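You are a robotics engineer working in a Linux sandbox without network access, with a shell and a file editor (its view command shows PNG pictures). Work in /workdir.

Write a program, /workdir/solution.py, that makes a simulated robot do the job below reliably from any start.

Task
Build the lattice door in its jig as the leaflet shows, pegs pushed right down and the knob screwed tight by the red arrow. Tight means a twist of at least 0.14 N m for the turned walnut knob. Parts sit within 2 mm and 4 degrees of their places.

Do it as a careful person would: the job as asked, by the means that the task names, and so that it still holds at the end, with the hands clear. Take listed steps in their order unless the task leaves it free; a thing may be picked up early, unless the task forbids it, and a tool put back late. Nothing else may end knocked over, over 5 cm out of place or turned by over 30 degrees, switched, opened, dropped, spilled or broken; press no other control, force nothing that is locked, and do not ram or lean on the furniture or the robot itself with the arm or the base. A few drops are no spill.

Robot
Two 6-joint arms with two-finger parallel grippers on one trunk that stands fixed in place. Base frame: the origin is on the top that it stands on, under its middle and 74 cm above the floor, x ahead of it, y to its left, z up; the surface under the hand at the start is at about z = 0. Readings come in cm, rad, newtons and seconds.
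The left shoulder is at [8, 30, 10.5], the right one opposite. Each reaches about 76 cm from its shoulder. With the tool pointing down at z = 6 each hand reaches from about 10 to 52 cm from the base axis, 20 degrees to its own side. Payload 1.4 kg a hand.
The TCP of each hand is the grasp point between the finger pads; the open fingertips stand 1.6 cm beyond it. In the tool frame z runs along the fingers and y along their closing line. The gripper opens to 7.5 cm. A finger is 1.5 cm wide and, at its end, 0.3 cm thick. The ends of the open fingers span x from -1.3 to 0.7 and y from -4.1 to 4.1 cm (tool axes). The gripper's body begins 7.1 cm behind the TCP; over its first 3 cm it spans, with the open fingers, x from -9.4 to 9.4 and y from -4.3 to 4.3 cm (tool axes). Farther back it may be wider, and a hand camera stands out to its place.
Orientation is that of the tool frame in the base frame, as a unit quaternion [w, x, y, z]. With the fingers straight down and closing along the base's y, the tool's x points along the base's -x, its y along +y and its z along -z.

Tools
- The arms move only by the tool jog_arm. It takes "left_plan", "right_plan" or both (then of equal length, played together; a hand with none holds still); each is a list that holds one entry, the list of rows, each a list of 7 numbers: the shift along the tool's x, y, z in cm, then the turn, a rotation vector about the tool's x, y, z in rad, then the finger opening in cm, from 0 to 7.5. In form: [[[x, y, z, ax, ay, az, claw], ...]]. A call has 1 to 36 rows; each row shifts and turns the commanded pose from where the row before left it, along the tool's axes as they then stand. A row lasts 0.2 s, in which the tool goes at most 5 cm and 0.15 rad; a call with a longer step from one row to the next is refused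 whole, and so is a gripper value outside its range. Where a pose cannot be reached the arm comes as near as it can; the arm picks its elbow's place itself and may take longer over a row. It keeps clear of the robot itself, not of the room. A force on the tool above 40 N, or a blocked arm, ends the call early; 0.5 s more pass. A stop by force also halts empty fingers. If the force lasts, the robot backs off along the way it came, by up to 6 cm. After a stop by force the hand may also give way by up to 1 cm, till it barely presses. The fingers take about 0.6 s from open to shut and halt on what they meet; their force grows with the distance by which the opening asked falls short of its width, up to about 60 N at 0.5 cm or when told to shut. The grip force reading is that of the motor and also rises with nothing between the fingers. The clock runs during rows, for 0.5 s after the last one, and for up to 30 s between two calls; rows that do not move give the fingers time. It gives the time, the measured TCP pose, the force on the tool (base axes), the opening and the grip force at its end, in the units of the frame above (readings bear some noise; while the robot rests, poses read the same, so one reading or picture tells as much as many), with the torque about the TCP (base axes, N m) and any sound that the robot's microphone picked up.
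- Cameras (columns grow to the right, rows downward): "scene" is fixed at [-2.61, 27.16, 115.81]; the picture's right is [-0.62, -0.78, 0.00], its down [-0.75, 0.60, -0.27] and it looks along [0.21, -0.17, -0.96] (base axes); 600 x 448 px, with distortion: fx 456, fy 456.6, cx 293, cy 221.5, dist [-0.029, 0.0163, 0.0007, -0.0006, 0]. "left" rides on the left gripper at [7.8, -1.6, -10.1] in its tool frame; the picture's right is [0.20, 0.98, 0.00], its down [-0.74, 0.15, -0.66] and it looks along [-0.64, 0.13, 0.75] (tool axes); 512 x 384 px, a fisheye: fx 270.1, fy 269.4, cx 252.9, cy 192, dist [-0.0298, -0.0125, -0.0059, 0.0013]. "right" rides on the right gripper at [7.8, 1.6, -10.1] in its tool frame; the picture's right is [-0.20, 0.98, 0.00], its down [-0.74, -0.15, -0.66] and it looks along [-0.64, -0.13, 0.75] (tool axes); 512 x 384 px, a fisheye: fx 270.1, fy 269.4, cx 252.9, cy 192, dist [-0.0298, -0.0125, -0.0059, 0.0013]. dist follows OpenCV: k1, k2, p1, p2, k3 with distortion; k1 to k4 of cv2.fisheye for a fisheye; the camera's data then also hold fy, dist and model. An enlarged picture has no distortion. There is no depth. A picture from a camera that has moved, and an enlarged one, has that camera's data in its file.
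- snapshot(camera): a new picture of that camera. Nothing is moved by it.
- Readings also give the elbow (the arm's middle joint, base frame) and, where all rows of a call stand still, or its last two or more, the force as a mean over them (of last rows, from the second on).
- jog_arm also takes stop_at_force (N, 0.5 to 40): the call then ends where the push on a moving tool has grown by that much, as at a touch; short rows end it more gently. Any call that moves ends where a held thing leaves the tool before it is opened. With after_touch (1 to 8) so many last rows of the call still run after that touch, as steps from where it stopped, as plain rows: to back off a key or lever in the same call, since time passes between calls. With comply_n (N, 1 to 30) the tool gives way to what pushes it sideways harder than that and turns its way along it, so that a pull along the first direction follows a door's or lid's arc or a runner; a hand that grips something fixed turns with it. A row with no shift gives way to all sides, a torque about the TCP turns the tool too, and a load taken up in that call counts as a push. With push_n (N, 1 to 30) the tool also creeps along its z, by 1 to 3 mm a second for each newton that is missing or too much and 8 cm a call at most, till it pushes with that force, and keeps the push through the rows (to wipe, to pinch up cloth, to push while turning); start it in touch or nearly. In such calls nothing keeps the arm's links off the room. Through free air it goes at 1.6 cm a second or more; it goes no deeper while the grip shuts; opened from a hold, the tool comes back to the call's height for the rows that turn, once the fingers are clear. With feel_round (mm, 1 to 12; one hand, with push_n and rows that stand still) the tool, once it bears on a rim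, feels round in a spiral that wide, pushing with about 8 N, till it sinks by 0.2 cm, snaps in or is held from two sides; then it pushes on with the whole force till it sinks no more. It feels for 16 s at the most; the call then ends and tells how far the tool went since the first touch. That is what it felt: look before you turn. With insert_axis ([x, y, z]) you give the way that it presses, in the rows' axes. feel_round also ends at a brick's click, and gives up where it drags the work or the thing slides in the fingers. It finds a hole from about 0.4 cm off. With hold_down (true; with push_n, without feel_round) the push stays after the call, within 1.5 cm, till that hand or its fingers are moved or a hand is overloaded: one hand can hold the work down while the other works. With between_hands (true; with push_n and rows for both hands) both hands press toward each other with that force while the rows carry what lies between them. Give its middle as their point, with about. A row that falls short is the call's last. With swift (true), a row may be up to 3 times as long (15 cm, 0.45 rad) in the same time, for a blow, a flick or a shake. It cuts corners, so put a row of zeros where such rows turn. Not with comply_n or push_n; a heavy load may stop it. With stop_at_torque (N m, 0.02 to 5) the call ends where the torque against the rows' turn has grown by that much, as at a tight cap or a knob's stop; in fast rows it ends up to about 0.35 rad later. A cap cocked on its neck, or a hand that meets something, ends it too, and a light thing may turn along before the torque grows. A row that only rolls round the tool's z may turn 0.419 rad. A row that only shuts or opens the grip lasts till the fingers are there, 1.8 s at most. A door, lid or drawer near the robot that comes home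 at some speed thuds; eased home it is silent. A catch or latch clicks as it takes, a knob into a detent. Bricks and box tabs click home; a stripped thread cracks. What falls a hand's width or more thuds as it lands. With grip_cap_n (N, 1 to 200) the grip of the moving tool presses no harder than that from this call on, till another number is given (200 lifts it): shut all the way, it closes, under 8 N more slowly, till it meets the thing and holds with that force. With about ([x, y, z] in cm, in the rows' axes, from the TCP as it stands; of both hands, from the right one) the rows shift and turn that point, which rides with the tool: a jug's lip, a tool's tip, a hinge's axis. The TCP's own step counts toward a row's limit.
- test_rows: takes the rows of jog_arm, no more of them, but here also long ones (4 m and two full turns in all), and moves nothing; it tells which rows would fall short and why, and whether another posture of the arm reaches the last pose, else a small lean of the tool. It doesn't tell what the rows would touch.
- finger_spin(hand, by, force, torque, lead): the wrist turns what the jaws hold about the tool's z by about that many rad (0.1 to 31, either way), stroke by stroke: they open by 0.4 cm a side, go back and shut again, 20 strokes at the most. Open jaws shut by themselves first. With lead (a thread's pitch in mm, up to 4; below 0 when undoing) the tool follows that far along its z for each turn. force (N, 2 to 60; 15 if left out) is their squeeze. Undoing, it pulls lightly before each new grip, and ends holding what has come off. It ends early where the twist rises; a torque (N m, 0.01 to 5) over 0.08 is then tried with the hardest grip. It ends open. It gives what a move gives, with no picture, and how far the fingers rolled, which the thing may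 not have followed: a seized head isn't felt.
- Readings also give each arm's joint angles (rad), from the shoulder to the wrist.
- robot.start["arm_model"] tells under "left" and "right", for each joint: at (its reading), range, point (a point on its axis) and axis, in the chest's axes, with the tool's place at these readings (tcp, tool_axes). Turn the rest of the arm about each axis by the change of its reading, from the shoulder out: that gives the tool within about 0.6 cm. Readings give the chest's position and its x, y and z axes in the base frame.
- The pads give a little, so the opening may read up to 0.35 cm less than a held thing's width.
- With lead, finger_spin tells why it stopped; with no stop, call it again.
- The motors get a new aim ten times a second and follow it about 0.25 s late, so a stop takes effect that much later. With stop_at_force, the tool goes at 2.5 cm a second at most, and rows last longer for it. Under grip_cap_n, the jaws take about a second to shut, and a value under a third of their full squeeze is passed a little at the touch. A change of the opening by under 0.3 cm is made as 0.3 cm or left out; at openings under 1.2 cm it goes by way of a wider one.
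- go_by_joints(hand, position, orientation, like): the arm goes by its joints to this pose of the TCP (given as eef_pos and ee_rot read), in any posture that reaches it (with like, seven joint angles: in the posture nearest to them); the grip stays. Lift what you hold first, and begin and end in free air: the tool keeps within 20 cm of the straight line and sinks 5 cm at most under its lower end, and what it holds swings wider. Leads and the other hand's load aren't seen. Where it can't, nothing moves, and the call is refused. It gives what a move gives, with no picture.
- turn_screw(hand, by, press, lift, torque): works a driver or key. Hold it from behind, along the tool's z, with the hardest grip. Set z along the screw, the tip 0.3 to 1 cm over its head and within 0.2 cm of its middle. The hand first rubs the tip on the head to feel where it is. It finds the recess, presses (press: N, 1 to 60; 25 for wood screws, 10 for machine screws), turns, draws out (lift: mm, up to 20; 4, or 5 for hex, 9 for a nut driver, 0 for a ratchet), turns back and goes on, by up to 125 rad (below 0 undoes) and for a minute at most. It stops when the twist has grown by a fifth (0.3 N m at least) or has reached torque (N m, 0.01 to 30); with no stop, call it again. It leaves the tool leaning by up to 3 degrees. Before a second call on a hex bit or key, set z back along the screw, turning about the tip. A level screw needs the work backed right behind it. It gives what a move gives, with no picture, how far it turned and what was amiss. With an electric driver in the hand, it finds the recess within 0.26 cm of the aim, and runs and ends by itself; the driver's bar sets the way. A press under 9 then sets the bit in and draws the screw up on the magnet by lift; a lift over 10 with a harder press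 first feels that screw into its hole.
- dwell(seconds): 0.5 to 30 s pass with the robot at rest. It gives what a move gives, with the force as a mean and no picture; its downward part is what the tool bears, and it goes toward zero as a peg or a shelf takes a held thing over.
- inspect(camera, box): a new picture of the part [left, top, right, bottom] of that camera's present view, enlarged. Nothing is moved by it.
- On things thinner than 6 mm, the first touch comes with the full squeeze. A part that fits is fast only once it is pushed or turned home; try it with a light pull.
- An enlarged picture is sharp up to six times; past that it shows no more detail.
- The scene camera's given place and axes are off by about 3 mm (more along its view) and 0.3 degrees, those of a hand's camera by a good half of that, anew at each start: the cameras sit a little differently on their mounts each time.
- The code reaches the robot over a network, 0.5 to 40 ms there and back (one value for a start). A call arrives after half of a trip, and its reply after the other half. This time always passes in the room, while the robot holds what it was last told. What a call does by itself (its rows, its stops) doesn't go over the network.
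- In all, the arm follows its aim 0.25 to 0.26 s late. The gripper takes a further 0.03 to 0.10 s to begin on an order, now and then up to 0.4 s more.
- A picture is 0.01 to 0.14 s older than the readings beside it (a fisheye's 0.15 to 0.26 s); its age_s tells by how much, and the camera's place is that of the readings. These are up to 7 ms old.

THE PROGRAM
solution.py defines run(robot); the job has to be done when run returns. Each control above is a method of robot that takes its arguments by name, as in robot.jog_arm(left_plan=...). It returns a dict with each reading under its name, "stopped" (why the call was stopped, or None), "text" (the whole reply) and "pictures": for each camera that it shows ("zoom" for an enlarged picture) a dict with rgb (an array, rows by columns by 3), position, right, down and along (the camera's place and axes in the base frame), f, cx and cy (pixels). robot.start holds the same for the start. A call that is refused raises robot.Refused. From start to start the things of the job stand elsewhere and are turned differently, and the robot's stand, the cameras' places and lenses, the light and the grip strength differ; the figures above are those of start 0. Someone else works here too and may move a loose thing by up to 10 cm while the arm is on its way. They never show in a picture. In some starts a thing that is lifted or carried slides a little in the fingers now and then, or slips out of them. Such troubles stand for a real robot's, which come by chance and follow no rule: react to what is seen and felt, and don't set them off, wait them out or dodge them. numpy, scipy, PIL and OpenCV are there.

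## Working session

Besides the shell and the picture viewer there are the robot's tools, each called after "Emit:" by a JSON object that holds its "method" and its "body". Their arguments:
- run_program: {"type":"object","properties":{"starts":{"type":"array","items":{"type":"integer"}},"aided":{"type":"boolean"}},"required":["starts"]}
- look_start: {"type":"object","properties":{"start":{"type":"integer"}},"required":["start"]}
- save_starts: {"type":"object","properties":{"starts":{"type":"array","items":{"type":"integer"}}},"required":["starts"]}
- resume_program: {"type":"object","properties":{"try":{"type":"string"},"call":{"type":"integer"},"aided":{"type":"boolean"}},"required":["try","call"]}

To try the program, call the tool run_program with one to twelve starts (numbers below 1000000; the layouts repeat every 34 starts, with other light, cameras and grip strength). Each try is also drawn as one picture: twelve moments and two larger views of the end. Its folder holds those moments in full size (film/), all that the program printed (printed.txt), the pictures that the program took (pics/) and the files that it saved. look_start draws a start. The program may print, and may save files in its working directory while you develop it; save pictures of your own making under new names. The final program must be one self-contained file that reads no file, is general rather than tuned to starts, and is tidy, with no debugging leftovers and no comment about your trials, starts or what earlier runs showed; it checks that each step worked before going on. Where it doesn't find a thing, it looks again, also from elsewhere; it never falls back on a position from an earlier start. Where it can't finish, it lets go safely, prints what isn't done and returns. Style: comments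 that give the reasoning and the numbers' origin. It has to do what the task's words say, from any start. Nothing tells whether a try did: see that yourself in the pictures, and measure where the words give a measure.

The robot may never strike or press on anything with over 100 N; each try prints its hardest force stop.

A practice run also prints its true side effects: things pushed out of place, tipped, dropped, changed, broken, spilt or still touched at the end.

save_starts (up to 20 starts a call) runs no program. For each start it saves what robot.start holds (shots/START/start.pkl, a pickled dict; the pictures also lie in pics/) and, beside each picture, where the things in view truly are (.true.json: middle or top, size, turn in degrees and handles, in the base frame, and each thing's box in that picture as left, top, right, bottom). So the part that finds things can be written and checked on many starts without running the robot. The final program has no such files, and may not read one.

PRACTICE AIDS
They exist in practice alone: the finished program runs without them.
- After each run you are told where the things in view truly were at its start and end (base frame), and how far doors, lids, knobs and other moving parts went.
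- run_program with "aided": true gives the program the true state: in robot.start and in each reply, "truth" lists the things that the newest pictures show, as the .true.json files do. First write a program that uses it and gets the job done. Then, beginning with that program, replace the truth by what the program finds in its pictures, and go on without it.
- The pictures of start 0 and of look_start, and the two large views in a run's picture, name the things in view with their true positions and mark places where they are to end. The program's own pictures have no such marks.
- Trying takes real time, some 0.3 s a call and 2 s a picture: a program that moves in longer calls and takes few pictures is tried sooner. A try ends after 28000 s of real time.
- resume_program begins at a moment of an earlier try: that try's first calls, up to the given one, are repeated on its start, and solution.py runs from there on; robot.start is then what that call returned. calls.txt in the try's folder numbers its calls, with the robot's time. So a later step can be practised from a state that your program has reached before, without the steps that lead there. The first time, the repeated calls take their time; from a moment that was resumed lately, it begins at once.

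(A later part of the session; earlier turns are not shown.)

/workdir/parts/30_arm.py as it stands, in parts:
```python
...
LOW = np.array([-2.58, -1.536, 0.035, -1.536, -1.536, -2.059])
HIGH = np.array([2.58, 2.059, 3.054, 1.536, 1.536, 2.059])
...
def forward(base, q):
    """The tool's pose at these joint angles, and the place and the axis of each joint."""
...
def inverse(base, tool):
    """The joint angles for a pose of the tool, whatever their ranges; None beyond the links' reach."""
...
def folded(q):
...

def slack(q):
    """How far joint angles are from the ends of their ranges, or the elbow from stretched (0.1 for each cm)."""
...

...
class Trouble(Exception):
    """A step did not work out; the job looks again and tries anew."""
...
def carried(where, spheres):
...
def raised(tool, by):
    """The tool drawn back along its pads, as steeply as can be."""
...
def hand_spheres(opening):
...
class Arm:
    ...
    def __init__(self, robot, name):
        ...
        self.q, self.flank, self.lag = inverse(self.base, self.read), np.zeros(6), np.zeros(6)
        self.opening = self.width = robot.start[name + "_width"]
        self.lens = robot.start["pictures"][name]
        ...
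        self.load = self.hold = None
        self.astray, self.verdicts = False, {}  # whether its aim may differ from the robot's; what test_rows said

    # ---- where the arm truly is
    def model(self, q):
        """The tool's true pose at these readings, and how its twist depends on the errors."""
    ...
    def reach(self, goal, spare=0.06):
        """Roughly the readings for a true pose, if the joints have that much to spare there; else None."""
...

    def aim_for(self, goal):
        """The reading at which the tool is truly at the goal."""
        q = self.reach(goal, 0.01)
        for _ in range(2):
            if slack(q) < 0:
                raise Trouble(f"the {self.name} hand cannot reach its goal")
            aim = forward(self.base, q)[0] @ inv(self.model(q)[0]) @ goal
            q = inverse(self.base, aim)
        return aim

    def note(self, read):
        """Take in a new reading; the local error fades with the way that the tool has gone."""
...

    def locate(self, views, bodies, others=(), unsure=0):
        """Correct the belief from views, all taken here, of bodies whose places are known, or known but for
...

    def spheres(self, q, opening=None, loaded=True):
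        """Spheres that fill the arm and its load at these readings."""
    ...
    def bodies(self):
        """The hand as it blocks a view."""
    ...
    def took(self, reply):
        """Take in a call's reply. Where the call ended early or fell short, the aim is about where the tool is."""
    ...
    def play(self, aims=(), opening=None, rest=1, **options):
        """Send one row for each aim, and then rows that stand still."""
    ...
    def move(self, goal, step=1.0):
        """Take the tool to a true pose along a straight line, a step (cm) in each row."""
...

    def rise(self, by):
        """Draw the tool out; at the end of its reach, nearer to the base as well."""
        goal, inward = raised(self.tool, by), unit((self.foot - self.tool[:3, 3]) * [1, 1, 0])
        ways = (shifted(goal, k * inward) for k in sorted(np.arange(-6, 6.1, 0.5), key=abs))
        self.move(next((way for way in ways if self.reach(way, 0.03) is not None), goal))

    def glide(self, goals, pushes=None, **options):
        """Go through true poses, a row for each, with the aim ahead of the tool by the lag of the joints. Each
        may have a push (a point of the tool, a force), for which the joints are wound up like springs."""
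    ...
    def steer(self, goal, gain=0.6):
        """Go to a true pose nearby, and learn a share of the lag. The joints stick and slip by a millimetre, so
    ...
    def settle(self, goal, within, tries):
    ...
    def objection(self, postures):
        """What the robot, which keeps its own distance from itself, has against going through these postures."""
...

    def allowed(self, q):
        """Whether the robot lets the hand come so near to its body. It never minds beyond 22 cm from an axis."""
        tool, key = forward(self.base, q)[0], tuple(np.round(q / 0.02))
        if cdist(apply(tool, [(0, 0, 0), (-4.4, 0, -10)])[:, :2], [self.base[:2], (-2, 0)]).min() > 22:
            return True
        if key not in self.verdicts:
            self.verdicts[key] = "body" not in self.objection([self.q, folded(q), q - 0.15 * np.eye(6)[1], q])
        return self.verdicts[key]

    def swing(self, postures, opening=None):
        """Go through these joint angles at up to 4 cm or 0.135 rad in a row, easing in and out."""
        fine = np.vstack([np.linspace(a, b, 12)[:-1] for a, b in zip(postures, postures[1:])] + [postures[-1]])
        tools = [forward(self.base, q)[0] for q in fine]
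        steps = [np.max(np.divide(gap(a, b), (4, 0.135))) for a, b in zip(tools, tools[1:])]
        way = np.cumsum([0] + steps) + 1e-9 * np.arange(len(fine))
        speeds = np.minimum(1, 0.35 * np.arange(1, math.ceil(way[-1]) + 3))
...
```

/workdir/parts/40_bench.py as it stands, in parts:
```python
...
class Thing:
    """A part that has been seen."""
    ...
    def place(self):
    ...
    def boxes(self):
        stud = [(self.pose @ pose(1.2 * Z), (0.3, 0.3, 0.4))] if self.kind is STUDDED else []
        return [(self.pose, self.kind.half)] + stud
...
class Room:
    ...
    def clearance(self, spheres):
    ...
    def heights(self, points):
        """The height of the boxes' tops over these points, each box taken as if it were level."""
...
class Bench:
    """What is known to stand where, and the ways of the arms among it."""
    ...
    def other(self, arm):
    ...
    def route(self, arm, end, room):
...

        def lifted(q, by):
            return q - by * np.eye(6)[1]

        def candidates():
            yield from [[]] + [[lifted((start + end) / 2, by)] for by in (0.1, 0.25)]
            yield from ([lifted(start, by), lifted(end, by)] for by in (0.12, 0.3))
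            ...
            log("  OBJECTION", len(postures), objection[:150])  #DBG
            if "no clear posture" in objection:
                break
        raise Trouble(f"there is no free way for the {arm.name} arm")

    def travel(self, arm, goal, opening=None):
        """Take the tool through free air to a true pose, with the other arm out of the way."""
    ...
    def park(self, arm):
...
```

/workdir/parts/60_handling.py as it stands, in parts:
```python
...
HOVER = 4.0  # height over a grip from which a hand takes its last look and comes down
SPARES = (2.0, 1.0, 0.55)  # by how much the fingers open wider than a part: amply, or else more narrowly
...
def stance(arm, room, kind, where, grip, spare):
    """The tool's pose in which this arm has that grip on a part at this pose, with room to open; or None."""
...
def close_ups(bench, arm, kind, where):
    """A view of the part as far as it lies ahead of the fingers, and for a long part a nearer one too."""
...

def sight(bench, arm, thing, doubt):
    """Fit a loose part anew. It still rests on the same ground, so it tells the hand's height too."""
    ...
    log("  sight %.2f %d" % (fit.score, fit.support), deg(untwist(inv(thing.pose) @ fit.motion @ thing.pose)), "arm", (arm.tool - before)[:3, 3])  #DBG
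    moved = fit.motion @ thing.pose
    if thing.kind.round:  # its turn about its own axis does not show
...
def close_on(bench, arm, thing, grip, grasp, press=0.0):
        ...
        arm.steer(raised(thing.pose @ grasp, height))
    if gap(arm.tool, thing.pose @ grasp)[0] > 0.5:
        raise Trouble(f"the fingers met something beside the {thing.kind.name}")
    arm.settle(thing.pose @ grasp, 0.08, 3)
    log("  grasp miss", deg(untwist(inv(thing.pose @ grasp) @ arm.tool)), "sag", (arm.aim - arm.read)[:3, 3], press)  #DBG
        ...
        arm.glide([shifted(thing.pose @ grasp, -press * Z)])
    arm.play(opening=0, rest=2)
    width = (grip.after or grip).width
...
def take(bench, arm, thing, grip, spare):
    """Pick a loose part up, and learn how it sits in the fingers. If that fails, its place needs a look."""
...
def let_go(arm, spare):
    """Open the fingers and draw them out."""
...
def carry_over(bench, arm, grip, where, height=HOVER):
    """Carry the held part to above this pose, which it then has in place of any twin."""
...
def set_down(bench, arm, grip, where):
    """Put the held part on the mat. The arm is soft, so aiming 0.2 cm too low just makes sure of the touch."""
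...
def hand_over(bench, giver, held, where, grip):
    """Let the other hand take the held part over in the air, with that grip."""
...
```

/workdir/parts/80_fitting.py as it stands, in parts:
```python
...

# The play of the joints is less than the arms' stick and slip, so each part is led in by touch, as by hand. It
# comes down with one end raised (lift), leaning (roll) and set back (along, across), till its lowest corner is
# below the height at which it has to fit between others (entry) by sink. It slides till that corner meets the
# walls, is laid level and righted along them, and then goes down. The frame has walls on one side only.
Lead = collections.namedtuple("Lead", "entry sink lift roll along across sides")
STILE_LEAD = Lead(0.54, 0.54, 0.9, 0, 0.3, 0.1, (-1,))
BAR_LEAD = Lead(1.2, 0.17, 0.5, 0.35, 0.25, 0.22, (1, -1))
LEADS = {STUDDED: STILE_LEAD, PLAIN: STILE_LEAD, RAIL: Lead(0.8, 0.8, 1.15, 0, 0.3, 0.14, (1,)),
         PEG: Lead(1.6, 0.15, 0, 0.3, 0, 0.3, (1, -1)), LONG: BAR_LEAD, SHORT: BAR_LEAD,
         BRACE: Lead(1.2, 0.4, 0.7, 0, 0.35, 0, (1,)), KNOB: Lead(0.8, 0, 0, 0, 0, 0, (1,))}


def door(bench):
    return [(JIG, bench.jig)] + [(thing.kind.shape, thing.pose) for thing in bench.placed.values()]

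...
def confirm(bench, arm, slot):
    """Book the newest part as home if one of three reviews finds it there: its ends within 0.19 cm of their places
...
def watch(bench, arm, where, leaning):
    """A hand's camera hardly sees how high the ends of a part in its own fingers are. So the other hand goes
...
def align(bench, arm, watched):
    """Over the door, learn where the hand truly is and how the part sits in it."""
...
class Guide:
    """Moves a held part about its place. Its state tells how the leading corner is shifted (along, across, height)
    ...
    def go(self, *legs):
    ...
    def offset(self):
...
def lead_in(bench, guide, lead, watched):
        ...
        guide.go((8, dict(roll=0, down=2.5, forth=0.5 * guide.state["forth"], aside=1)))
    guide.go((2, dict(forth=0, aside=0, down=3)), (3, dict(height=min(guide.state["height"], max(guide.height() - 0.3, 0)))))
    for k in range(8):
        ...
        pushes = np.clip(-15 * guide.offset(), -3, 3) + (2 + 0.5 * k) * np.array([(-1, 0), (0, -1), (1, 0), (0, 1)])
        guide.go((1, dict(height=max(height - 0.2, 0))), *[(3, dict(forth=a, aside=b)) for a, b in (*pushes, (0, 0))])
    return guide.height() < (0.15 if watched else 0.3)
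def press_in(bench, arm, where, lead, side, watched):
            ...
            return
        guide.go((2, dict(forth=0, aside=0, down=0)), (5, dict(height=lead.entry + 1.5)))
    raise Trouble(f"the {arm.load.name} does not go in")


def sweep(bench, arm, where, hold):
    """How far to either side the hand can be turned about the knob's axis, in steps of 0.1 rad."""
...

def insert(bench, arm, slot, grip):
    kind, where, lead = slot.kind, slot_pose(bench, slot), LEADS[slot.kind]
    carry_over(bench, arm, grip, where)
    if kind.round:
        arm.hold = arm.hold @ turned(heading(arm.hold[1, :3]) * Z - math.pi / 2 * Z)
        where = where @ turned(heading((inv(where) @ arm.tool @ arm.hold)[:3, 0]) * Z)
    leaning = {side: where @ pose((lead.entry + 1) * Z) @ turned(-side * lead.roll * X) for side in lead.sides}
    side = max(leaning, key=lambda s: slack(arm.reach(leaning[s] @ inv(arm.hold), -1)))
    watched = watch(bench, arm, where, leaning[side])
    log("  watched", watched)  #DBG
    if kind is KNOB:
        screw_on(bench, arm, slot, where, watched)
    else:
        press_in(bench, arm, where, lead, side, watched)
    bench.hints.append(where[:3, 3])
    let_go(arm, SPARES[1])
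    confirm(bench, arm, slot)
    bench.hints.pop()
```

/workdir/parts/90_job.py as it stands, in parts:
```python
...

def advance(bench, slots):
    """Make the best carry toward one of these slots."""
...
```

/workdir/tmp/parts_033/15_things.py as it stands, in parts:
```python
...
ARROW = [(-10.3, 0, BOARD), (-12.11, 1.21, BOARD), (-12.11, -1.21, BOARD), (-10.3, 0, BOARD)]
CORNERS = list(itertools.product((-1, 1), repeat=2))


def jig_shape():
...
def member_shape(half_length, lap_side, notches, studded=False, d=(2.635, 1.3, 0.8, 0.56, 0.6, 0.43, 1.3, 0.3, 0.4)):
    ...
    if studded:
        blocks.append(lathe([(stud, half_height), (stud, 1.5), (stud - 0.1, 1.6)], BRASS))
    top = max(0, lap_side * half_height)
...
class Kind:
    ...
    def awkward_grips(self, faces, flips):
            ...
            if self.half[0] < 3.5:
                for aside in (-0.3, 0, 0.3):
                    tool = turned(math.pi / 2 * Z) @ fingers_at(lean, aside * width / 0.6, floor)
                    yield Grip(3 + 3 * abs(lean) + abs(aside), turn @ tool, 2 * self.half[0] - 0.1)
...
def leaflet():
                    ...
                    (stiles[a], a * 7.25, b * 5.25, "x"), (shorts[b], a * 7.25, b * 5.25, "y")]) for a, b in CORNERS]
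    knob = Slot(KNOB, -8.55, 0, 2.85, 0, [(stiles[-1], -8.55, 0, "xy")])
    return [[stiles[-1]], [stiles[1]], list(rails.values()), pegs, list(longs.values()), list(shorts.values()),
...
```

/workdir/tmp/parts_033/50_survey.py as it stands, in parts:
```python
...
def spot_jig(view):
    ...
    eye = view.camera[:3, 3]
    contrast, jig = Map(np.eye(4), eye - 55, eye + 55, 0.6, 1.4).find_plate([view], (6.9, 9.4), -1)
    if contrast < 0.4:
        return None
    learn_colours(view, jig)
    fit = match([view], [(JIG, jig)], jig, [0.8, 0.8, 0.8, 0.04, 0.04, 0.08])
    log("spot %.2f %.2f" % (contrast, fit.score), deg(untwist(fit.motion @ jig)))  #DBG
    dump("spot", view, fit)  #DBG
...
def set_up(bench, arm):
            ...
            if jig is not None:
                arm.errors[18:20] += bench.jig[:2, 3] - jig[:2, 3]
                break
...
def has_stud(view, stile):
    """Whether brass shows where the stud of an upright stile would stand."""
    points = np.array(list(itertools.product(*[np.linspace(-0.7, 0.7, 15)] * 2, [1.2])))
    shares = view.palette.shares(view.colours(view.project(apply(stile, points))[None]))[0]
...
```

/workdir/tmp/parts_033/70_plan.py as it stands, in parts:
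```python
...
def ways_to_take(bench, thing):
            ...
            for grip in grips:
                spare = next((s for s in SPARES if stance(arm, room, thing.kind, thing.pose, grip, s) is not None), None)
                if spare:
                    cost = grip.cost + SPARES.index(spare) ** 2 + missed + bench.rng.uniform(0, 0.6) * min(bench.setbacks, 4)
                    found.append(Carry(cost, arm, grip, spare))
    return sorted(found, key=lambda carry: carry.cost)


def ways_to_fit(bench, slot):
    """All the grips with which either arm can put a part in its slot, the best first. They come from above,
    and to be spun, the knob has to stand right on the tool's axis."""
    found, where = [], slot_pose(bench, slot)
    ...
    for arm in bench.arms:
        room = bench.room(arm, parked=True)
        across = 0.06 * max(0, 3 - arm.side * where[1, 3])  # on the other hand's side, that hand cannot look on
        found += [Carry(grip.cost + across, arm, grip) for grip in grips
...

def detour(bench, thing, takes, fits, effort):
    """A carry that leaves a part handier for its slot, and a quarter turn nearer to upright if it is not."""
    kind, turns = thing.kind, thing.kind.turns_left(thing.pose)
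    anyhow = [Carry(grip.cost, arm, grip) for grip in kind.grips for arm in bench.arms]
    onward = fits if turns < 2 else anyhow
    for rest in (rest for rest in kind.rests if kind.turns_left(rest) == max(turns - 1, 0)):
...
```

View /workdir/tmp/m.png

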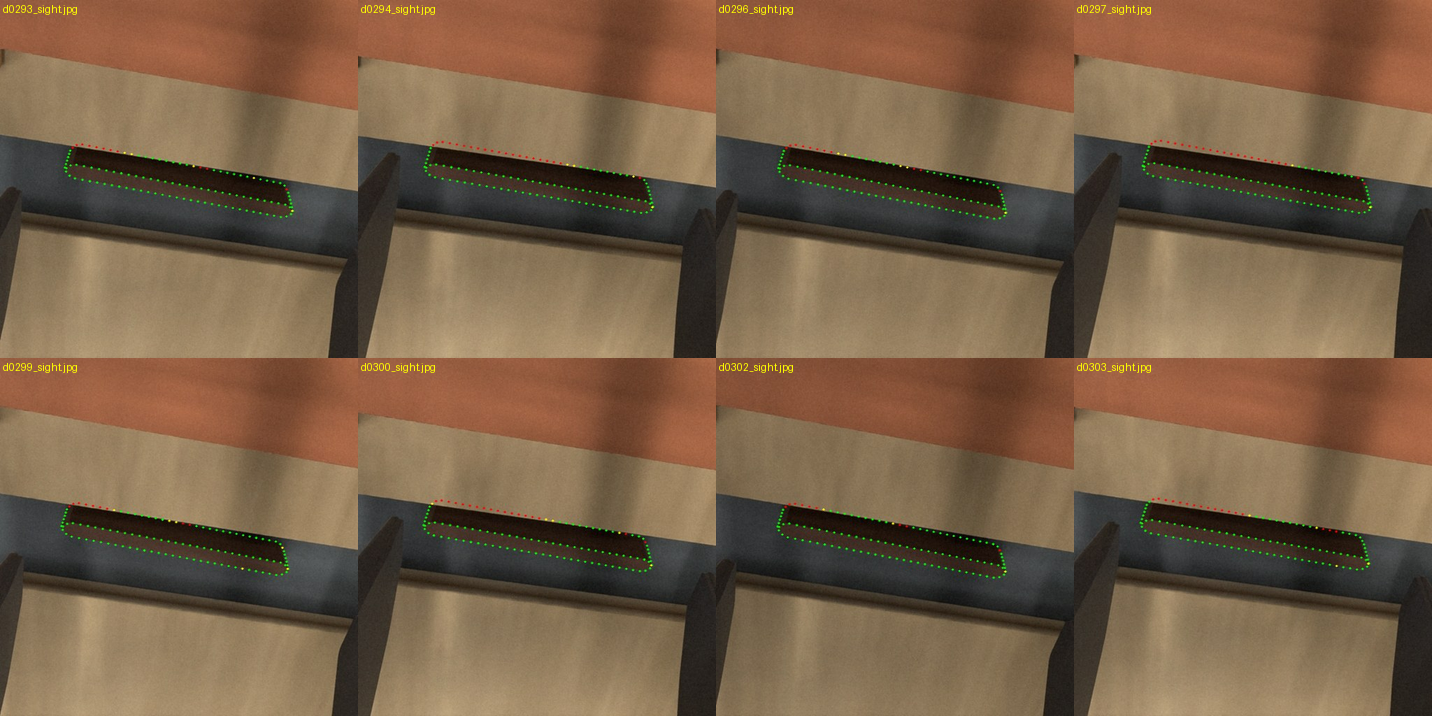

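```bash
cd /workdir; cp -r parts tmp/parts_036; cat src/ed.py; python3 - <<'EOF'
exec(open('/workdir/src/ed.py').read())
import os; os.chdir('/workdir')
T='parts/15_things.py';A='parts/30_arm.py';B='parts/40_bench.py';S='parts/50_survey.py';H='parts/60_handling.py';P='parts/70_plan.py';F='parts/80_fitting.py';J='parts/90_job.py'
def sub(f,a,b):
    s=open(f).read(); assert s.count(a)==1,(f,a,s.count(a)); open(f,'w').write(s.replace(a,b))
def between(f,a,z,b):
    s=open(f).read(); assert s.count(a)==1,(f,a); i=s.index(a); j=s.index(z,i) if z else len(s); open(f,'w').write(s[:i]+b+s[j:])
# things
sub(T,"CORNERS = list(itertools.product((-1, 1), repeat=2))\n","CORNERS = list(itertools.product((-1, 1), repeat=2))\nSTUD = np.array([0, -0.2, 1.2])  # the middle of the knob's stud, which stands a little outward on its stile\n")
sub(T,"(stud - 0.1, 1.6)], BRASS))","(stud - 0.1, 1.6)], BRASS, STUD))")
sub(T,"""                for aside in (-0.3, 0, 0.3):
                    tool = turned(math.pi / 2 * Z) @ fingers_at(lean, aside * width / 0.6, floor)""","""                for aside in (-0.2, 0, 0.2, 0.4):
                    tool = turned(math.pi / 2 * Z) @ fingers_at(lean, aside, floor)""")
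sub(T,'Slot(KNOB, -8.55, 0, 2.85, 0, [(stiles[-1], -8.55, 0, "xy")])','Slot(KNOB, STUD[1] - 8.55, 0, 2.85, 0, [(stiles[-1], -8.55, 0, "xy")])')
# arm
sub(A,'self.opening = self.width = robot.start[name + "_width"]','self.opening = self.width = min(robot.start[name + "_width"], 7.5)')
sub(A,"""        self.astray, self.verdicts = False, {}  # whether its aim may differ from the robot's; what test_rows said
""","""        self.astray = False  # whether its aim may differ from the robot's
        self.verdicts, self.refusals = {}, []  # what test_rows said of postures near the robot's body
""")
between(A,"    def aim_for(self, goal):","    def note(self",'''    def aim_for(self, goal):
        """The reading at which the tool is truly at the goal, or as near as a joint at its limit allows."""
        q = self.reach(goal, -0.05)
        for _ in range(2):
            if slack(q) > -0.05:
                q = inverse(self.base, forward(self.base, q)[0] @ inv(self.model(q)[0]) @ goal)
        if slack(q) <= -0.05:
            raise Trouble(f"the {self.name} hand cannot reach its goal")
        return forward(self.base, np.clip(q, LOW + 0.005, HIGH - 0.005))[0]

''')
between(A,"    def locate(self, views","    def spheres(self",'''    def correct(self, motion, noise):
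        """Correct the belief by the motion that takes known things to where they seem to be. noise is the
        covariance of that motion in the tool's frame. Returns what is left of the motion."""
        tool, slope = self.model(self.q)
        gain = self.covariance @ slope.T @ np.linalg.inv(slope @ self.covariance @ slope.T + noise)
        self.errors = self.errors + gain @ untwist(inv(tool) @ inv(motion) @ tool)
        self.covariance = self.covariance - gain @ slope @ self.covariance
        self.covariance = (self.covariance + self.covariance.T) / 2
        return self.tool @ inv(tool) @ motion

    def locate(self, views, bodies, others=(), unsure=0):
        """Correct the belief from views, all taken here, of bodies whose places are known, or known but for
        the covariance unsure (in the tool's frame). The fit's motion is what is left for the bodies."""
        tool, slope = self.model(self.q)
        prior = slope @ self.covariance @ slope.T + unsure
        fit = match(views, bodies, tool, 2 * prior + np.diag([0.05] * 3 + [0.002] * 3) ** 2, others)
        if not fit.sound:
            return None
        fit.motion = self.correct(fit.motion, unsure + fit.covariance + np.diag([0.003] * 3 + [0.0002] * 3) ** 2)
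        for view in views:
            view.camera, view.blockers[:3] = self.tool @ self.mount, self.bodies()
        return fit

''')
between(A,"    def rise(self, by):","    def glide(",'''    def rise(self, by):
        """Draw the tool out; at the end of its reach, nearer to the base as well, or else by the shoulder."""
        goal, inward = raised(self.tool, by), unit((self.foot - self.tool[:3, 3]) * [1, 1, 0])
        ways = (shifted(goal, k * inward) for k in sorted(np.arange(-6, 6.1, 0.5), key=abs))
        way = next((way for way in ways if self.reach(way, 0.02) is not None), None)
        self.move(self.model(lifted(self.q, by / 30))[0] if way is None else way)

''')
sub(A,"def slack(q):",'''def lifted(q, by):
    return q - by * np.eye(6)[1]


def slack(q):''')
between(A,"    def allowed(self, q):","    def swing(",'''    def allowed(self, q):
        """Whether the robot lets the hand come so near to its body, and 1 cm nearer. It never minds beyond 22 cm
        from the axis of the arm's base or of the pole between the arms."""
        tool, key = forward(self.base, q)[0], tuple(np.round(q / 0.02))
        ways = np.vstack([(axis - apply(tool, [(0, 0, 0), (-4.4, 0, -10)])) * [1, 1, 0] for axis in (self.base, -2 * X)])
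        way = min(ways, key=np.linalg.norm)
        if any(np.abs(q - refused).max() < 0.1 for refused in self.refusals):
            return False
        if key not in self.verdicts and np.linalg.norm(way) < 22:
            nearer = inverse(self.base, shifted(tool, unit(way)))
            postures = [self.q, folded(q), lifted(q, 0.15), q] + [nearer] * bool(slack(nearer) > 0)
            self.verdicts[key] = "body" not in self.objection(postures)
        return self.verdicts.get(key, True)

''')
# bench
sub(B,"self.pose @ pose(1.2 * Z), (0.3","self.pose @ pose(STUD), (0.3")
sub(B,'''        def lifted(q, by):
            return q - by * np.eye(6)[1]

''','')
sub(B,'''            if "no clear posture" in objection:
                break''','''            if "no clear posture" in objection:
                arm.refusals += [end] * ("body" in objection)
                break''')
# survey
sub(S,'''    contrast, jig = Map(np.eye(4), eye - 55, eye + 55, 0.6, 1.4).find_plate([view], (6.9, 9.4), -1)
    if contrast < 0.4:
        return None
    learn_colours(view, jig)
    fit = match([view], [(JIG, jig)], jig, [0.8, 0.8, 0.8, 0.04, 0.04, 0.08])
''','''    # Seen aslant from an arm whose errors are not known yet, the jig may seem centimetres too high or too low.
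    found = [(*Map(np.eye(4), eye - 55, eye + 55, 0.6, 1.4 + z).find_plate([view], (6.9, 9.4), -1), z) for z in (0, 2.5, 5, -2.5)]
    contrast, jig, z = max(found, key=lambda entry: entry[0])
    if contrast < 0.4:
        return None
    jig = shifted(jig, z * Z)
    learn_colours(view, jig)
    fit = match([view], [(JIG, jig)], jig, [0.8, 0.8, 1.2, 0.06, 0.06, 0.08])
''')
sub(S,"arm.errors[18:20] += bench.jig[:2, 3] - jig[:2, 3]","arm.correct(jig @ inv(bench.jig), spread(inv(arm.tool) @ jig, [0.5] * 3 + [0.02] * 3))")
sub(S,"points = np.array(list(itertools.product(*[np.linspace(-0.7, 0.7, 15)] * 2, [1.2])))","points = STUD + list(itertools.product(*[np.linspace(-0.7, 0.7, 15)] * 2, [0]))")
# handling
between(H,"def sight(bench, arm, thing, doubt):","    moved = fit.motion @ thing.pose",'''def ends_show(kind, fit):
    """A part that has been shifted along its length fits its long edges just as well, and maybe a notch too. So
    the outline of each end that is in view has to show."""
    sums = np.zeros((2, 2))
    for trace in fit.traces:
        for k, end in enumerate((-1, 1)):
            lengths = trace.length * trace.outline * (end * kind.shape.rows[trace.row, 0] > kind.half[0] - 0.12)
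            sums[k] += lengths @ trace.agreed, lengths.sum()
    log("  ends", np.round(sums[:, 0] / (sums[:, 1] + 1e-9), 2), sums[:, 1].astype(int))  #DBG
    return kind.round or np.all(sums[:, 0] >= 0.1 * (sums[:, 1] - 8))


def sight(bench, arm, thing, doubt):
    """Fit a loose part anew; someone may have moved it. If it has not gone far, it still rests on the same ground,
    so it tells the hand's height too."""
    views = close_ups(bench, arm, thing.kind, thing.pose) + [bench.view(arm) for _ in range(int(thing.kind.half[0] > 5))]
    before = arm.tool  #DBG
    fit = arm.locate(views, [(thing.kind.shape, thing.pose)], bench.bodies(-0.25), looseness(arm, thing, doubt))
    dump("sight", views[0], fit)  #DBG
    if fit: log("  sight %.2f %d" % (fit.score, fit.support), deg(untwist(inv(thing.pose) @ fit.motion @ thing.pose)), "arm", (arm.tool - before)[:3, 3])  #DBG
    doubted = sum(np.linalg.norm(place - thing.place) < 0.7 for place in bench.misses) > 2  # and found here each time
    if fit is None or gap(fit.motion @ thing.pose, thing.pose)[0] > 1 or not (ends_show(thing.kind, fit) or doubted):
        raise Trouble(f"the {thing.kind.name} is not where it was")
''')
sub(H,'''    if gap(arm.tool, thing.pose @ grasp)[0] > 0.5:
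''','''    if gap(arm.tool, thing.pose @ grasp)[0] > 0.5:
        log("  miss", (arm.tool - thing.pose @ grasp)[:3, 3], arm.lag)  #DBG
''')
sub(H,"arm.play(opening=0, rest=2)","arm.play(opening=0, rest=2, grip_cap_n=200)")
# plan
sub(P,'''                spare = next((s for s in SPARES if stance(arm, room, thing.kind, thing.pose, grip, s) is not None), None)
                if spare:
                    cost = grip.cost + SPARES.index(spare) ** 2 + missed + bench.rng.uniform(0, 0.6) * min(bench.setbacks, 4)
                    found.append(Carry(cost, arm, grip, spare))
''','''                tools = ((spare, stance(arm, room, thing.kind, thing.pose, grip, spare)) for spare in SPARES)
                spare, tool = next((pair for pair in tools if pair[1] is not None), (0, None))
                if spare:
                    # The hand comes down up to 0.2 cm off, so it is better to have that much room on all sides.
                    tight = -room.clearance(carried(tool, hand_spheres(grip.width + spare)) + [0, 0, 0.25, 0.25])
                    cost = grip.cost + SPARES.index(spare) ** 2 + 10 * max(tight - 0.03, 0) + missed
                    found.append(Carry(cost + bench.rng.uniform(0, 0.6) * min(bench.setbacks, 4), arm, grip, spare))
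''')
sub(P,'''def ways_to_fit(bench, slot):
    """All the grips with which either arm can put a part in its slot, the best first. They come from above,
    and to be spun, the knob has to stand right on the tool's axis."""''','''def ways_to_fit(bench, slot, without):
    """All the grips with which either arm can put a part in its slot, the best first, once a loose part is gone.
    They come from above, and to be spun, the knob has to stand right on the tool's axis."""''')
sub(P,'''        room = bench.room(arm, parked=True)
        across''','''        room = bench.room(arm, without, parked=True)
        across''')
sub(P,"ways_to_fit(bench, slot)\n","ways_to_fit(bench, slot, things[0] if len(things) == 1 else None)\n")
sub(P,'''    kind, turns = thing.kind, thing.kind.turns_left(thing.pose)
    anyhow = [Carry(grip.cost, arm, grip) for grip in kind.grips for arm in bench.arms]
''','''    kind, turns, anyhow = thing.kind, thing.kind.turns_left(thing.pose), any_way(bench, thing.kind)
''')
sub(P,"def detour(bench",'''def any_way(bench, kind):
    return [Carry(grip.cost, arm, grip) for grip in kind.grips for arm in bench.arms]


def detour(bench''')
# fitting
between(F,"# The play of the joints is less","def door(bench)",'''# The play of the joints is less than the arms' stick and slip, so each part is led in by touch, as by hand. It
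# comes down with one end raised (lift), leaning (roll) and set back (along, across), till its lowest corner is
# below the height at which it has to fit between others (entry) by sink. It slides till that corner meets the
# walls, is laid level and righted along them, and then goes down. The frame has walls on one side only; a stile
# could wander 0.3 cm from them, so it is held against them (bias, in N) till it is let go.
Lead = collections.namedtuple("Lead", "entry sink lift roll along across sides bias", defaults=(0,))
STILE_LEAD = Lead(0.54, 0.54, 0.9, 0, 0.3, 0.1, (-1,), 2)
BAR_LEAD = Lead(1.2, 0.17, 0.5, 0.35, 0.25, 0.22, (1, -1))
LEADS = {STUDDED: STILE_LEAD, PLAIN: STILE_LEAD, RAIL: Lead(0.8, 0.8, 1.15, 0, 0.3, 0.14, (1,)),
         PEG: Lead(1.6, 0.15, 0, 0.3, 0, 0.3, (1, -1)), LONG: BAR_LEAD, SHORT: BAR_LEAD,
         BRACE: Lead(1.2, 0.4, 0.7, 0, 0.35, 0, (1,)), KNOB: Lead(0.8, 0, 0, 0, 0, 0, (1,))}


''')
sub(F,"guide.go((2, dict(forth=0, aside=0, down=3)), (3,","guide.go((2, dict(forth=0, aside=lead.bias, down=3)), (3,")
sub(F,"for a, b in (*pushes, (0, 0))])","for a, b in (*pushes, (0, lead.bias))])")
sub(F,'''        guide.go((2, dict(forth=0, aside=0, down=0)), (5, dict(height=lead.entry + 1.5)))
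''','''        guide.go((2, dict(forth=0, aside=0, down=0)), (5, dict(height=lead.entry + 1.5)))
        if watched and "other arm" in arm.reply["text"]:
            bench.park(bench.other(arm))
            watched = False
''')
between(F,"def sweep(bench, arm, where, hold):",None,'''def insert(bench, arm, slot, grip):
    kind, where, lead = slot.kind, slot_pose(bench, slot), LEADS[slot.kind]
    carry_over(bench, arm, grip, where)
    if kind.round:
        arm.hold = arm.hold @ turned(heading(arm.hold[1, :3]) * Z - math.pi / 2 * Z)
        where = where @ turned(heading((inv(where) @ arm.tool @ arm.hold)[:3, 0]) * Z)
    leaning = {side: where @ pose((lead.entry + 1) * Z) @ turned(-side * lead.roll * X) for side in lead.sides}
    side = max(leaning, key=lambda s: slack(arm.reach(leaning[s] @ inv(arm.hold), -1)))
    watched = watch(bench, arm, where, leaning[side])
    log("  watched", watched)  #DBG
    if kind is KNOB:
        return start_thread(bench, arm, where, watched)
    press_in(bench, arm, where, lead, side, watched)
    bench.hints.append(where[:3, 3])
    let_go(arm, SPARES[1])
    confirm(bench, arm, slot)
    bench.hints.pop()


''')
open('parts/85_knob.py','w').write('''# ------------------------------------------------------------------------------------------------ the knob

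# The knob is turned by the wrist, stroke by stroke. The pads slip on it at about 0.01 N m for each newton of grip,
# so a gentle grip cannot harm a thread that binds, and a firm one gives twice the 0.14 N m that is asked.
GENTLE, FIRM = 10, 26
TIGHT = 0.22  # the twist that has to be felt beyond that of the free knob, well clear of the reading's noise
STARTED = 0.6  # how far the knob has to go down once its thread meets the stud's; a turn is 0.1 cm


def sweep(bench, arm, knob, where, hold):
    """The angles, in steps of 0.1 rad, between which the hand can be turned clockwise about the knob's axis."""
    room = bench.room(arm, knob)

    def free(angle):
        q = arm.reach(where @ turned(angle * Z) @ inv(hold), 0.15)
        return q is not None and room.clearance(arm.spheres(q, 5, False)) > 0.2 and arm.allowed(q)

    return [max(itertools.takewhile(free, way * 0.1 * np.arange(40)), key=abs, default=0.0) for way in (1, -1)]


def turn_about(arm, where, hold, angles, down=0.0):
    """Turn the hand about the knob's axis from one angle to another, pressing down. Returns the twist then felt."""
    angles = np.linspace(*angles, 1 + math.ceil(abs(angles[1] - angles[0]) / 0.13))
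    arm.glide([where @ turned(angle * Z) @ inv(hold) for angle in angles], [(hold[:3, 3], -down * Z)] * len(angles))
    return arm.reply[arm.name + "_ft_torque"][2]


def start_thread(bench, arm, where, watched):
    """Set the knob on its stud, where it sinks 0.2 cm below the stud's top, and give it a first turn. From then
    on it must not be lifted, as the door would come along."""
    entry = LEADS[KNOB].entry
    for attempt in range(6):
        guide = Guide(arm, where, 1, 1)
        for height in (1.2, 0.4):
            guide.steer(height=entry + height)
            align(bench, arm, watched)
        guide.state.update(height=entry + 0.25)
        arm.settle(guide.tool(**guide.state), 0.04, 6)
        guide.tell("above")  #DBG
        pushes = (1 + 0.4 * attempt) * np.array([(1, 0), (0, 1), (-1, 0), (0, -1), (0, 0)])
        guide.go((3, dict(height=STARTED)), (2, dict(down=2.5)), *[(2, dict(forth=a, aside=b)) for a, b in pushes])
        align(bench, arm, watched)
        guide.tell("seen")  #DBG
        if guide.height() < (entry + STARTED) / 2 and np.linalg.norm(guide.offset()) < 0.2:
            break
        guide.go((2, dict(down=0)), (4, dict(height=entry + 1.2)))
    else:
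        raise Trouble("the knob does not go on its stud")
    bench.park(bench.other(arm))
    knob, hold, arm.load, arm.hold = Thing(KNOB, shifted(where, STARTED * Z)), arm.hold, None, None
    bench.loose.append(knob)
    arm.play(grip_cap_n=GENTLE)
    turn_about(arm, knob.pose, hold, (0, sweep(bench, arm, knob, knob.pose, hold)[1]), 2.5)
    let_go(arm, SPARES[0])


def knob_height(bench, arm, where, height):
    """Learn where the hand is, and measure how high the knob stands over its place, if it shows there."""
    where = shifted(where, height * Z)
    views = close_ups(bench, arm, KNOB, where) + [bench.view(arm)]
    before = arm.tool  #DBG
    arm.locate(views, door(bench), [(KNOB.shape, where, 0.2)])
    fit = match(views[:1], [(KNOB.shape, where)], where, [0.04, 0.04, 0.15, 0.003, 0.003, 1e-4], bench.bodies(-0.02))
    log("  knob %.2f %d" % (fit.score, fit.support), (fit.motion @ where - where)[:3, 3] + height * Z, "arm", (arm.tool - before)[:3, 3])  #DBG
    dump("knob", views[0], fit)  #DBG
    return height + (fit.motion @ where - where)[2, 3] if fit.sound else None


def screw_home(bench, slot, knob):
    """Run the knob down its stud with a gentle grip, and once it is seen to be down, turn it with a firm one till
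    the twist has been felt three times. The twist swings as the pads slip, so it is read every 0.25 rad."""
    where, ways = slot_pose(bench, slot), ways_to_fit(bench, slot, knob)
    if not ways:
        raise Trouble("there is no room to turn the knob")
    _, arm, grip, *_ = ways[bench.setbacks // 2 % len(ways)]
    bench.park(bench.other(arm))
    hold = inv(stance(arm, bench.room(arm, knob, parked=True), KNOB, where, grip, SPARES[1])) @ where
    first, last = sweep(bench, arm, knob, where, hold)
    log("  sweep", arm.name, first, last)  #DBG
    bench.travel(arm, shifted(where @ turned(first * Z) @ inv(hold), HOVER * Z), 5)
    bench.loose.remove(knob)
    bench.hints.append(knob.place)
    height, free, felt, firm = np.clip(knob.place[2] - where[2, 3], 0, STARTED), [], 0, FIRM
    for _ in range(round(90 / max(first - last, 1))):  # over twice the turns that it takes
        height = knob_height(bench, arm, where, height)
        if height is None:
            raise Trouble("the knob is not on its stud")
        here = shifted(where, max(height, 0) * Z)
        arm.steer(here @ turned(first * Z) @ inv(hold))
        arm.settle(here @ turned(first * Z) @ inv(hold), 0.06, 3)
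        arm.play(opening=0, grip_cap_n=GENTLE if height > 0.1 else firm)
        if abs(arm.width - 2 * KNOB.half[0] + 0.1) > 0.3:
            raise Trouble("the fingers did not get the knob")
        if height > 0.1:
            free.append(turn_about(arm, here, hold, (first, last), 2))
            log("  free", free[-1], arm.width, arm.reply[arm.name + "_finger_force"])  #DBG
        else:
            angles = np.linspace(first, last, 1 + math.ceil((first - last) / 0.25))
            twists = (turn_about(arm, here, hold, pair, 1) - np.median(free or 0.05) for pair in zip(angles, angles[1:]))
            twists = (log("  twist %.2f" % t, arm.reply[arm.name + "_finger_force"]) or t for t in twists)  #DBG
            felt += len(list(itertools.islice((twist for twist in twists if twist > TIGHT), 3 - felt)))
            firm += 6 * (height < 0.04)
        arm.play(opening=5)
        if felt == 3:
            arm.rise(HOVER)
            confirm(bench, arm, slot)
            return bench.hints.pop()
        turn_about(arm, here, hold, (last, first))
    raise Trouble("the knob does not come tight")


''')
between(J,"def advance(bench, slots):",None,'''def on_jig(bench, thing):
    places = apply(inv(bench.jig) @ thing.pose, thing.kind.spheres[:, :3])
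    return np.any(np.all(np.abs(places[:, :2]) < (STOP_X, STOP_Y), axis=1))


def choose(bench, slots):
    """The best carry toward one of these slots, with its part and its slot. What lies on the jig is in the way,
    so it goes first."""
    kind, first = slots[0].kind, bench.setbacks // 3 % len(slots)
    strays = [thing for thing in bench.loose if on_jig(bench, thing)]
    for thing in (thing for thing in strays if thing.kind is not kind):
        carry = by_way_of_mat(bench, thing, thing.kind.rest_of(thing.pose), ways_to_take(bench, thing), any_way(bench, thing.kind), 4)
        if carry:
            return carry, thing, None
    things = [thing for thing in bench.loose if thing.kind is kind]
    for some in [[thing] for thing in things if thing in strays and len(things) > 1] + [things]:
        for effort, slot in itertools.product((1, 4), slots[first:] + slots[:first]):
            best = plan(bench, some, slot, effort)
            if best:
                return *best, slot
    bench.loose = [thing for thing in bench.loose if thing.kind is not kind]
    survey(bench)
    raise Trouble(f"no {kind.name} was to be had")


def advance(bench, slots):
    """Bring a part one carry nearer to one of these slots, or screw the knob home if it stands on its stud."""
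    for thing in bench.loose:
        if thing.kind is slots[0].kind is KNOB and gap(thing.pose, slot_pose(bench, slots[0]))[0] < 1.1 and thing.pose[2, 2] > 0.95:
            return screw_home(bench, slots[0], thing)
    (_, arm, grip, spare, target, relay), thing, slot = choose(bench, slots)
    log("CARRY", thing.kind.name, arm.name, "cost %.1f" % _, face(thing), thing.place, None if target is None else target[:3, 3], "RELAY" * bool(relay), "spare", spare, "resort" * all(grip is not g for g in thing.kind.grips), "cant" * bool(grip.after))  #DBG
    take(bench, arm, thing, grip, spare)
    grip = grip.after or grip
    if relay:
        hand_over(bench, arm, grip, *relay)
        arm, grip = bench.other(arm), relay[1]
    if target is None:
        insert(bench, arm, slot, grip)
    else:
        set_down(bench, arm, grip, target)


def places_aside(bench, arm):
    """Grips and poses with which the held part can go down on the mat, as near to upright as its hold allows."""
    thing, room = Thing(arm.load, arm.tool @ arm.hold), bench.room(arm, parked=True)
    for rest in sorted(thing.kind.rests, key=thing.kind.turns_left):
        grip = Grip(0, inv(rest) @ pose(0.4 * Z) @ rest @ inv(arm.hold), arm.width)  # the tips may stick out below it
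        for where in itertools.islice(free_places(bench, thing, rest, [arm], 2), 400 * suits(thing.kind, rest, grip)):
            if stance(arm, room, thing.kind, where, grip, SPARES[0]) is not None:
                yield grip, where


def put_aside(bench, arm, tries):
    """Put the held part down, to be looked at and taken anew: on the mat, or if that fails, right where it is."""
    choices = list(itertools.islice(places_aside(bench, arm), 1 + 5 * tries)) if tries < 3 else []
    if choices:
        set_down(bench, arm, *choices[-1])
        bench.hints.append(bench.loose.pop().place)
    else:
        spheres = carried(arm.tool @ arm.hold, arm.load.spheres)
        drop = (spheres[:, 2] - spheres[:, 3] - bench.room(arm).heights(spheres[:, :3])).min()
        bench.hints.append(arm.tool[:3, 3])
        arm.move(shifted(arm.tool, -max(drop, 0) * Z), 0.5)
        let_go(arm, SPARES[1])


def clear_hands(bench, tries):
    """After trouble: draw both hands out, the empty one first, and put down what is held."""
    for arm in sorted(bench.arms, key=lambda arm: bool(arm.load)):
        arm.took(arm.robot.dwell(seconds=0.5))
        if arm.load and arm.width < 0.15:
            bench.hints.append(arm.tool[:3, 3])
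            arm.load = arm.hold = None
        if not arm.load and arm.opening == 0:
            arm.play(opening=arm.width + SPARES[1], rest=2)
        if arm.tool[2, 3] < 8 or gap(arm.tool, bench.other(arm).tool)[0] < 6 and not arm.load:
            arm.rise(HOVER + 1)
    for arm in bench.arms:
        if arm.load:
            put_aside(bench, arm, tries)


def persist(bench, action, *arguments, tries=4):
    """Do something, and after any trouble, clear the hands and do it anew."""
    failures = 0  # to clear the hands
    for attempt in range(tries):
        try:
            if attempt:
                failures += 1
                clear_hands(bench, failures - 1)
                failures = 0
            return action(bench, *arguments)
        except (Trouble, bench.robot.Refused) as trouble:
            log("TROUBLE", trouble)  #DBG
            bench.setbacks += 1
            if attempt == tries - 1:
                raise


def fit_one(bench, slots):
    """Fill one of these slots. A part may need a few carries, to be turned over or brought nearer."""
    for _ in range(10):
        VIEWS.clear()  #DBG
        while bench.hints:
            look_round(bench, bench.hints.pop())
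        advance(bench, slots)
        if any(slot in bench.placed for slot in slots):
            return
    raise Trouble(f"the {slots[0].kind.name} does not get to its place")


def build(bench):
    """Work through the leaflet."""
    for step in STEPS:
        checkpoint(bench, step[0].kind.name)  #DBG
        while slots := [slot for slot in step if slot not in bench.placed]:
            bench.setbacks = 0
            persist(bench, fit_one, slots, tries=12)


def withdraw(bench):
    clear_hands(bench, 0)
    for arm in bench.arms:
        bench.park(arm)


def run(robot):
    robot = Counted(robot)  #DBG
    bench = Bench(robot)
    try:
        first = persist(bench, find_jig, tries=2)
        for arm in (first, bench.other(first)):
            persist(bench, set_up, arm)
        while bench.surveys < 3 and max(lacking(bench).values()) > 0:
            persist(bench, survey)
        save("scan.pkl", views=[pack(v) for v in VIEWS], scan=bench.scan, jig=bench.jig, tray=bench.tray, leaflet=bench.leaflet)  #DBG
        build(bench)
        print("The door is built.")
    except (Trouble, robot.Refused) as trouble:
        left = collections.Counter(slot.kind.name for step in STEPS for slot in step if slot not in bench.placed)
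        print(f"Stopped, as {trouble}. Not fitted:", ", ".join(f"{count} x {name}" for name, count in left.items()))
    try:
        persist(bench, withdraw, tries=6)
    except (Trouble, robot.Refused) as trouble:
        print(f"The arms are not parked, as {trouble}.")
''')
EOF
python3 build.py; cat src/t25.py; grep -n "def lathe" -A4 parts/10_shapes.py
```

```text
def sub(f,a,b):
    s=open('/workdir/parts/'+f).read();assert s.count(a)==1,(f,a,s.count(a));open('/workdir/parts/'+f,'w').write(s.replace(a,b))
def between(f,a,z,b):
    s=open('/workdir/parts/'+f).read();assert s.count(a)==1,(f,a,s.count(a));i=s.index(a);j=s.index(z,i+1) if z else len(s);open('/workdir/parts/'+f,'w').write(s[:i]+b+s[j:])
exec(open('/workdir/src/stub.py').read())
S.log=lambda *a:None
NAME={'studded cherry stile':STUDDED,'plain cherry stile':PLAIN,'cherry door rail':RAIL,'long lattice bar':LONG,'short lattice bar':SHORT,'pointed walnut brace':BRACE,'walnut peg':PEG}
L=pickle.load(open('tmp/layouts.pkl','rb'))
def layout(s):
    b=blank(L[s]['y0']);b.jig=pose((34.1,L[s]['y0'],0));b.tray=b.jig@pose((-.6,-31.6,0));b.leaflet=(b.jig@pose((23,2,0),rot(0.52*Y))@pose((7.7,0,15)),(8,22,16))
    for a in b.arms: a.play([forward(a.base,b.home(a))[0]])
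    g=Room(b.fixtures(False))
    for t in L[s]['things']:
        k=NAME[t['name']];c=np.array(t['centre'])-.4*Z*(k is STUDDED);yaw=math.radians(t['yaw']);q=round(t['tilt']/90)
        if k is PEG: w=pose(c,rot(yaw*Z)@rot(q*math.pi/2*Y))
        else: w=rest_on(g,c,yaw,k,turned(q*math.pi/2*X));w[2,3]=c[2]
        b.loose.append(Thing(k,w));b.loose[-1].t=t
    return b
def simulate(b,s):
    out=[]
    for step in STEPS:
        for slot in step:
            for n in range(4):
                th=[t for t in b.loose if t.kind is slot.kind];o=()
                if not th: break
                t0=time.time()
                for e in (1,4):
                    o=plan(b,th,slot,e)
                    if o: break
                if not o:
                    out.append('\n    NONE %s %s'%(slot.kind.name,[(np.round(t.place,1).tolist(),round(math.degrees(heading(axis_frame(t.kind,t.pose)[:3,0]))),face(t),len(ways_to_take(b,t))) for t in th]));b.loose.remove(th[0]);break
                c,t=o
                out.append('%s%s%.1f%s%s%s'%(slot.kind.name[0],c.arm.name[0].upper(),c.cost,'' if c.target is None else 'H' if c.relay else '>','!'*(e>1),'n'*SPARES.index(c.spare)+('' if any(c.grip is g for g in t.kind.grips) else '[%s %.0f,%.0f]'%('cant' if c.grip.after else 'end',*t.place[:2])))+('(%ds)'%(time.time()-t0) if time.time()-t0>5 else ''))
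                if c.target is None: b.loose.remove(t);break
                t.pose=c.target
            b.placed[slot]=Thing(slot.kind,b.jig@slot.pose)
    print(s,'y%d'%b.jig[1,3],' '.join(o for o in out if not re.fullmatch(r'.[LR][012]\.\d>?',o)),flush=True)
import re
if __name__=='__main__':
    for s in map(int,sys.argv[1:]): simulate(layout(s),s)
29:def lathe(profile, material, at=(0, 0)):
30-    """A round piece about an upright axis, from (radius, height) pairs."""
31-    angles = np.arange(24) * math.pi / 12
32-    return Block([(at[0] + r * math.cos(a), at[1] + r * math.sin(a), z) for r, z in profile for a in angles], material)
33-
```

```bash
cd /workdir; ls; wc -l parts/*; cat build.py; python3 build.py && python3 -m pyflakes solution.py 2>&1 | head -30
```

```text
build.py
lg.sh
lg2.sh
mont.py
parts
pics
runs
shots
solution.py
src
start0
tmp
   107 parts/00_head.py
    86 parts/10_shapes.py
   212 parts/15_things.py
   250 parts/20_vision.py
   386 parts/30_arm.py
   207 parts/40_bench.py
   474 parts/50_survey.py
   178 parts/60_handling.py
   152 parts/70_plan.py
   237 parts/80_fitting.py
   111 parts/85_knob.py
   148 parts/90_job.py
  2548 total
import glob,sys,re
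src=''.join(open(f).read() for f in sorted(glob.glob('/workdir/parts/*.py')))
args=sys.argv[1:]
if args and args[0]=='final':
    src=''.join(l for l in src.splitlines(True) if '#DBG' not in l)
else:
    src+='\n'+open('/workdir/src/dbg.py').read()
    for a in args: src+='\n'+open(a).read()
open('/workdir/solution.py','w').write(src.rstrip()+'\n')
compile(src,'solution.py','exec')
python3.13: No module named pyflakes
```

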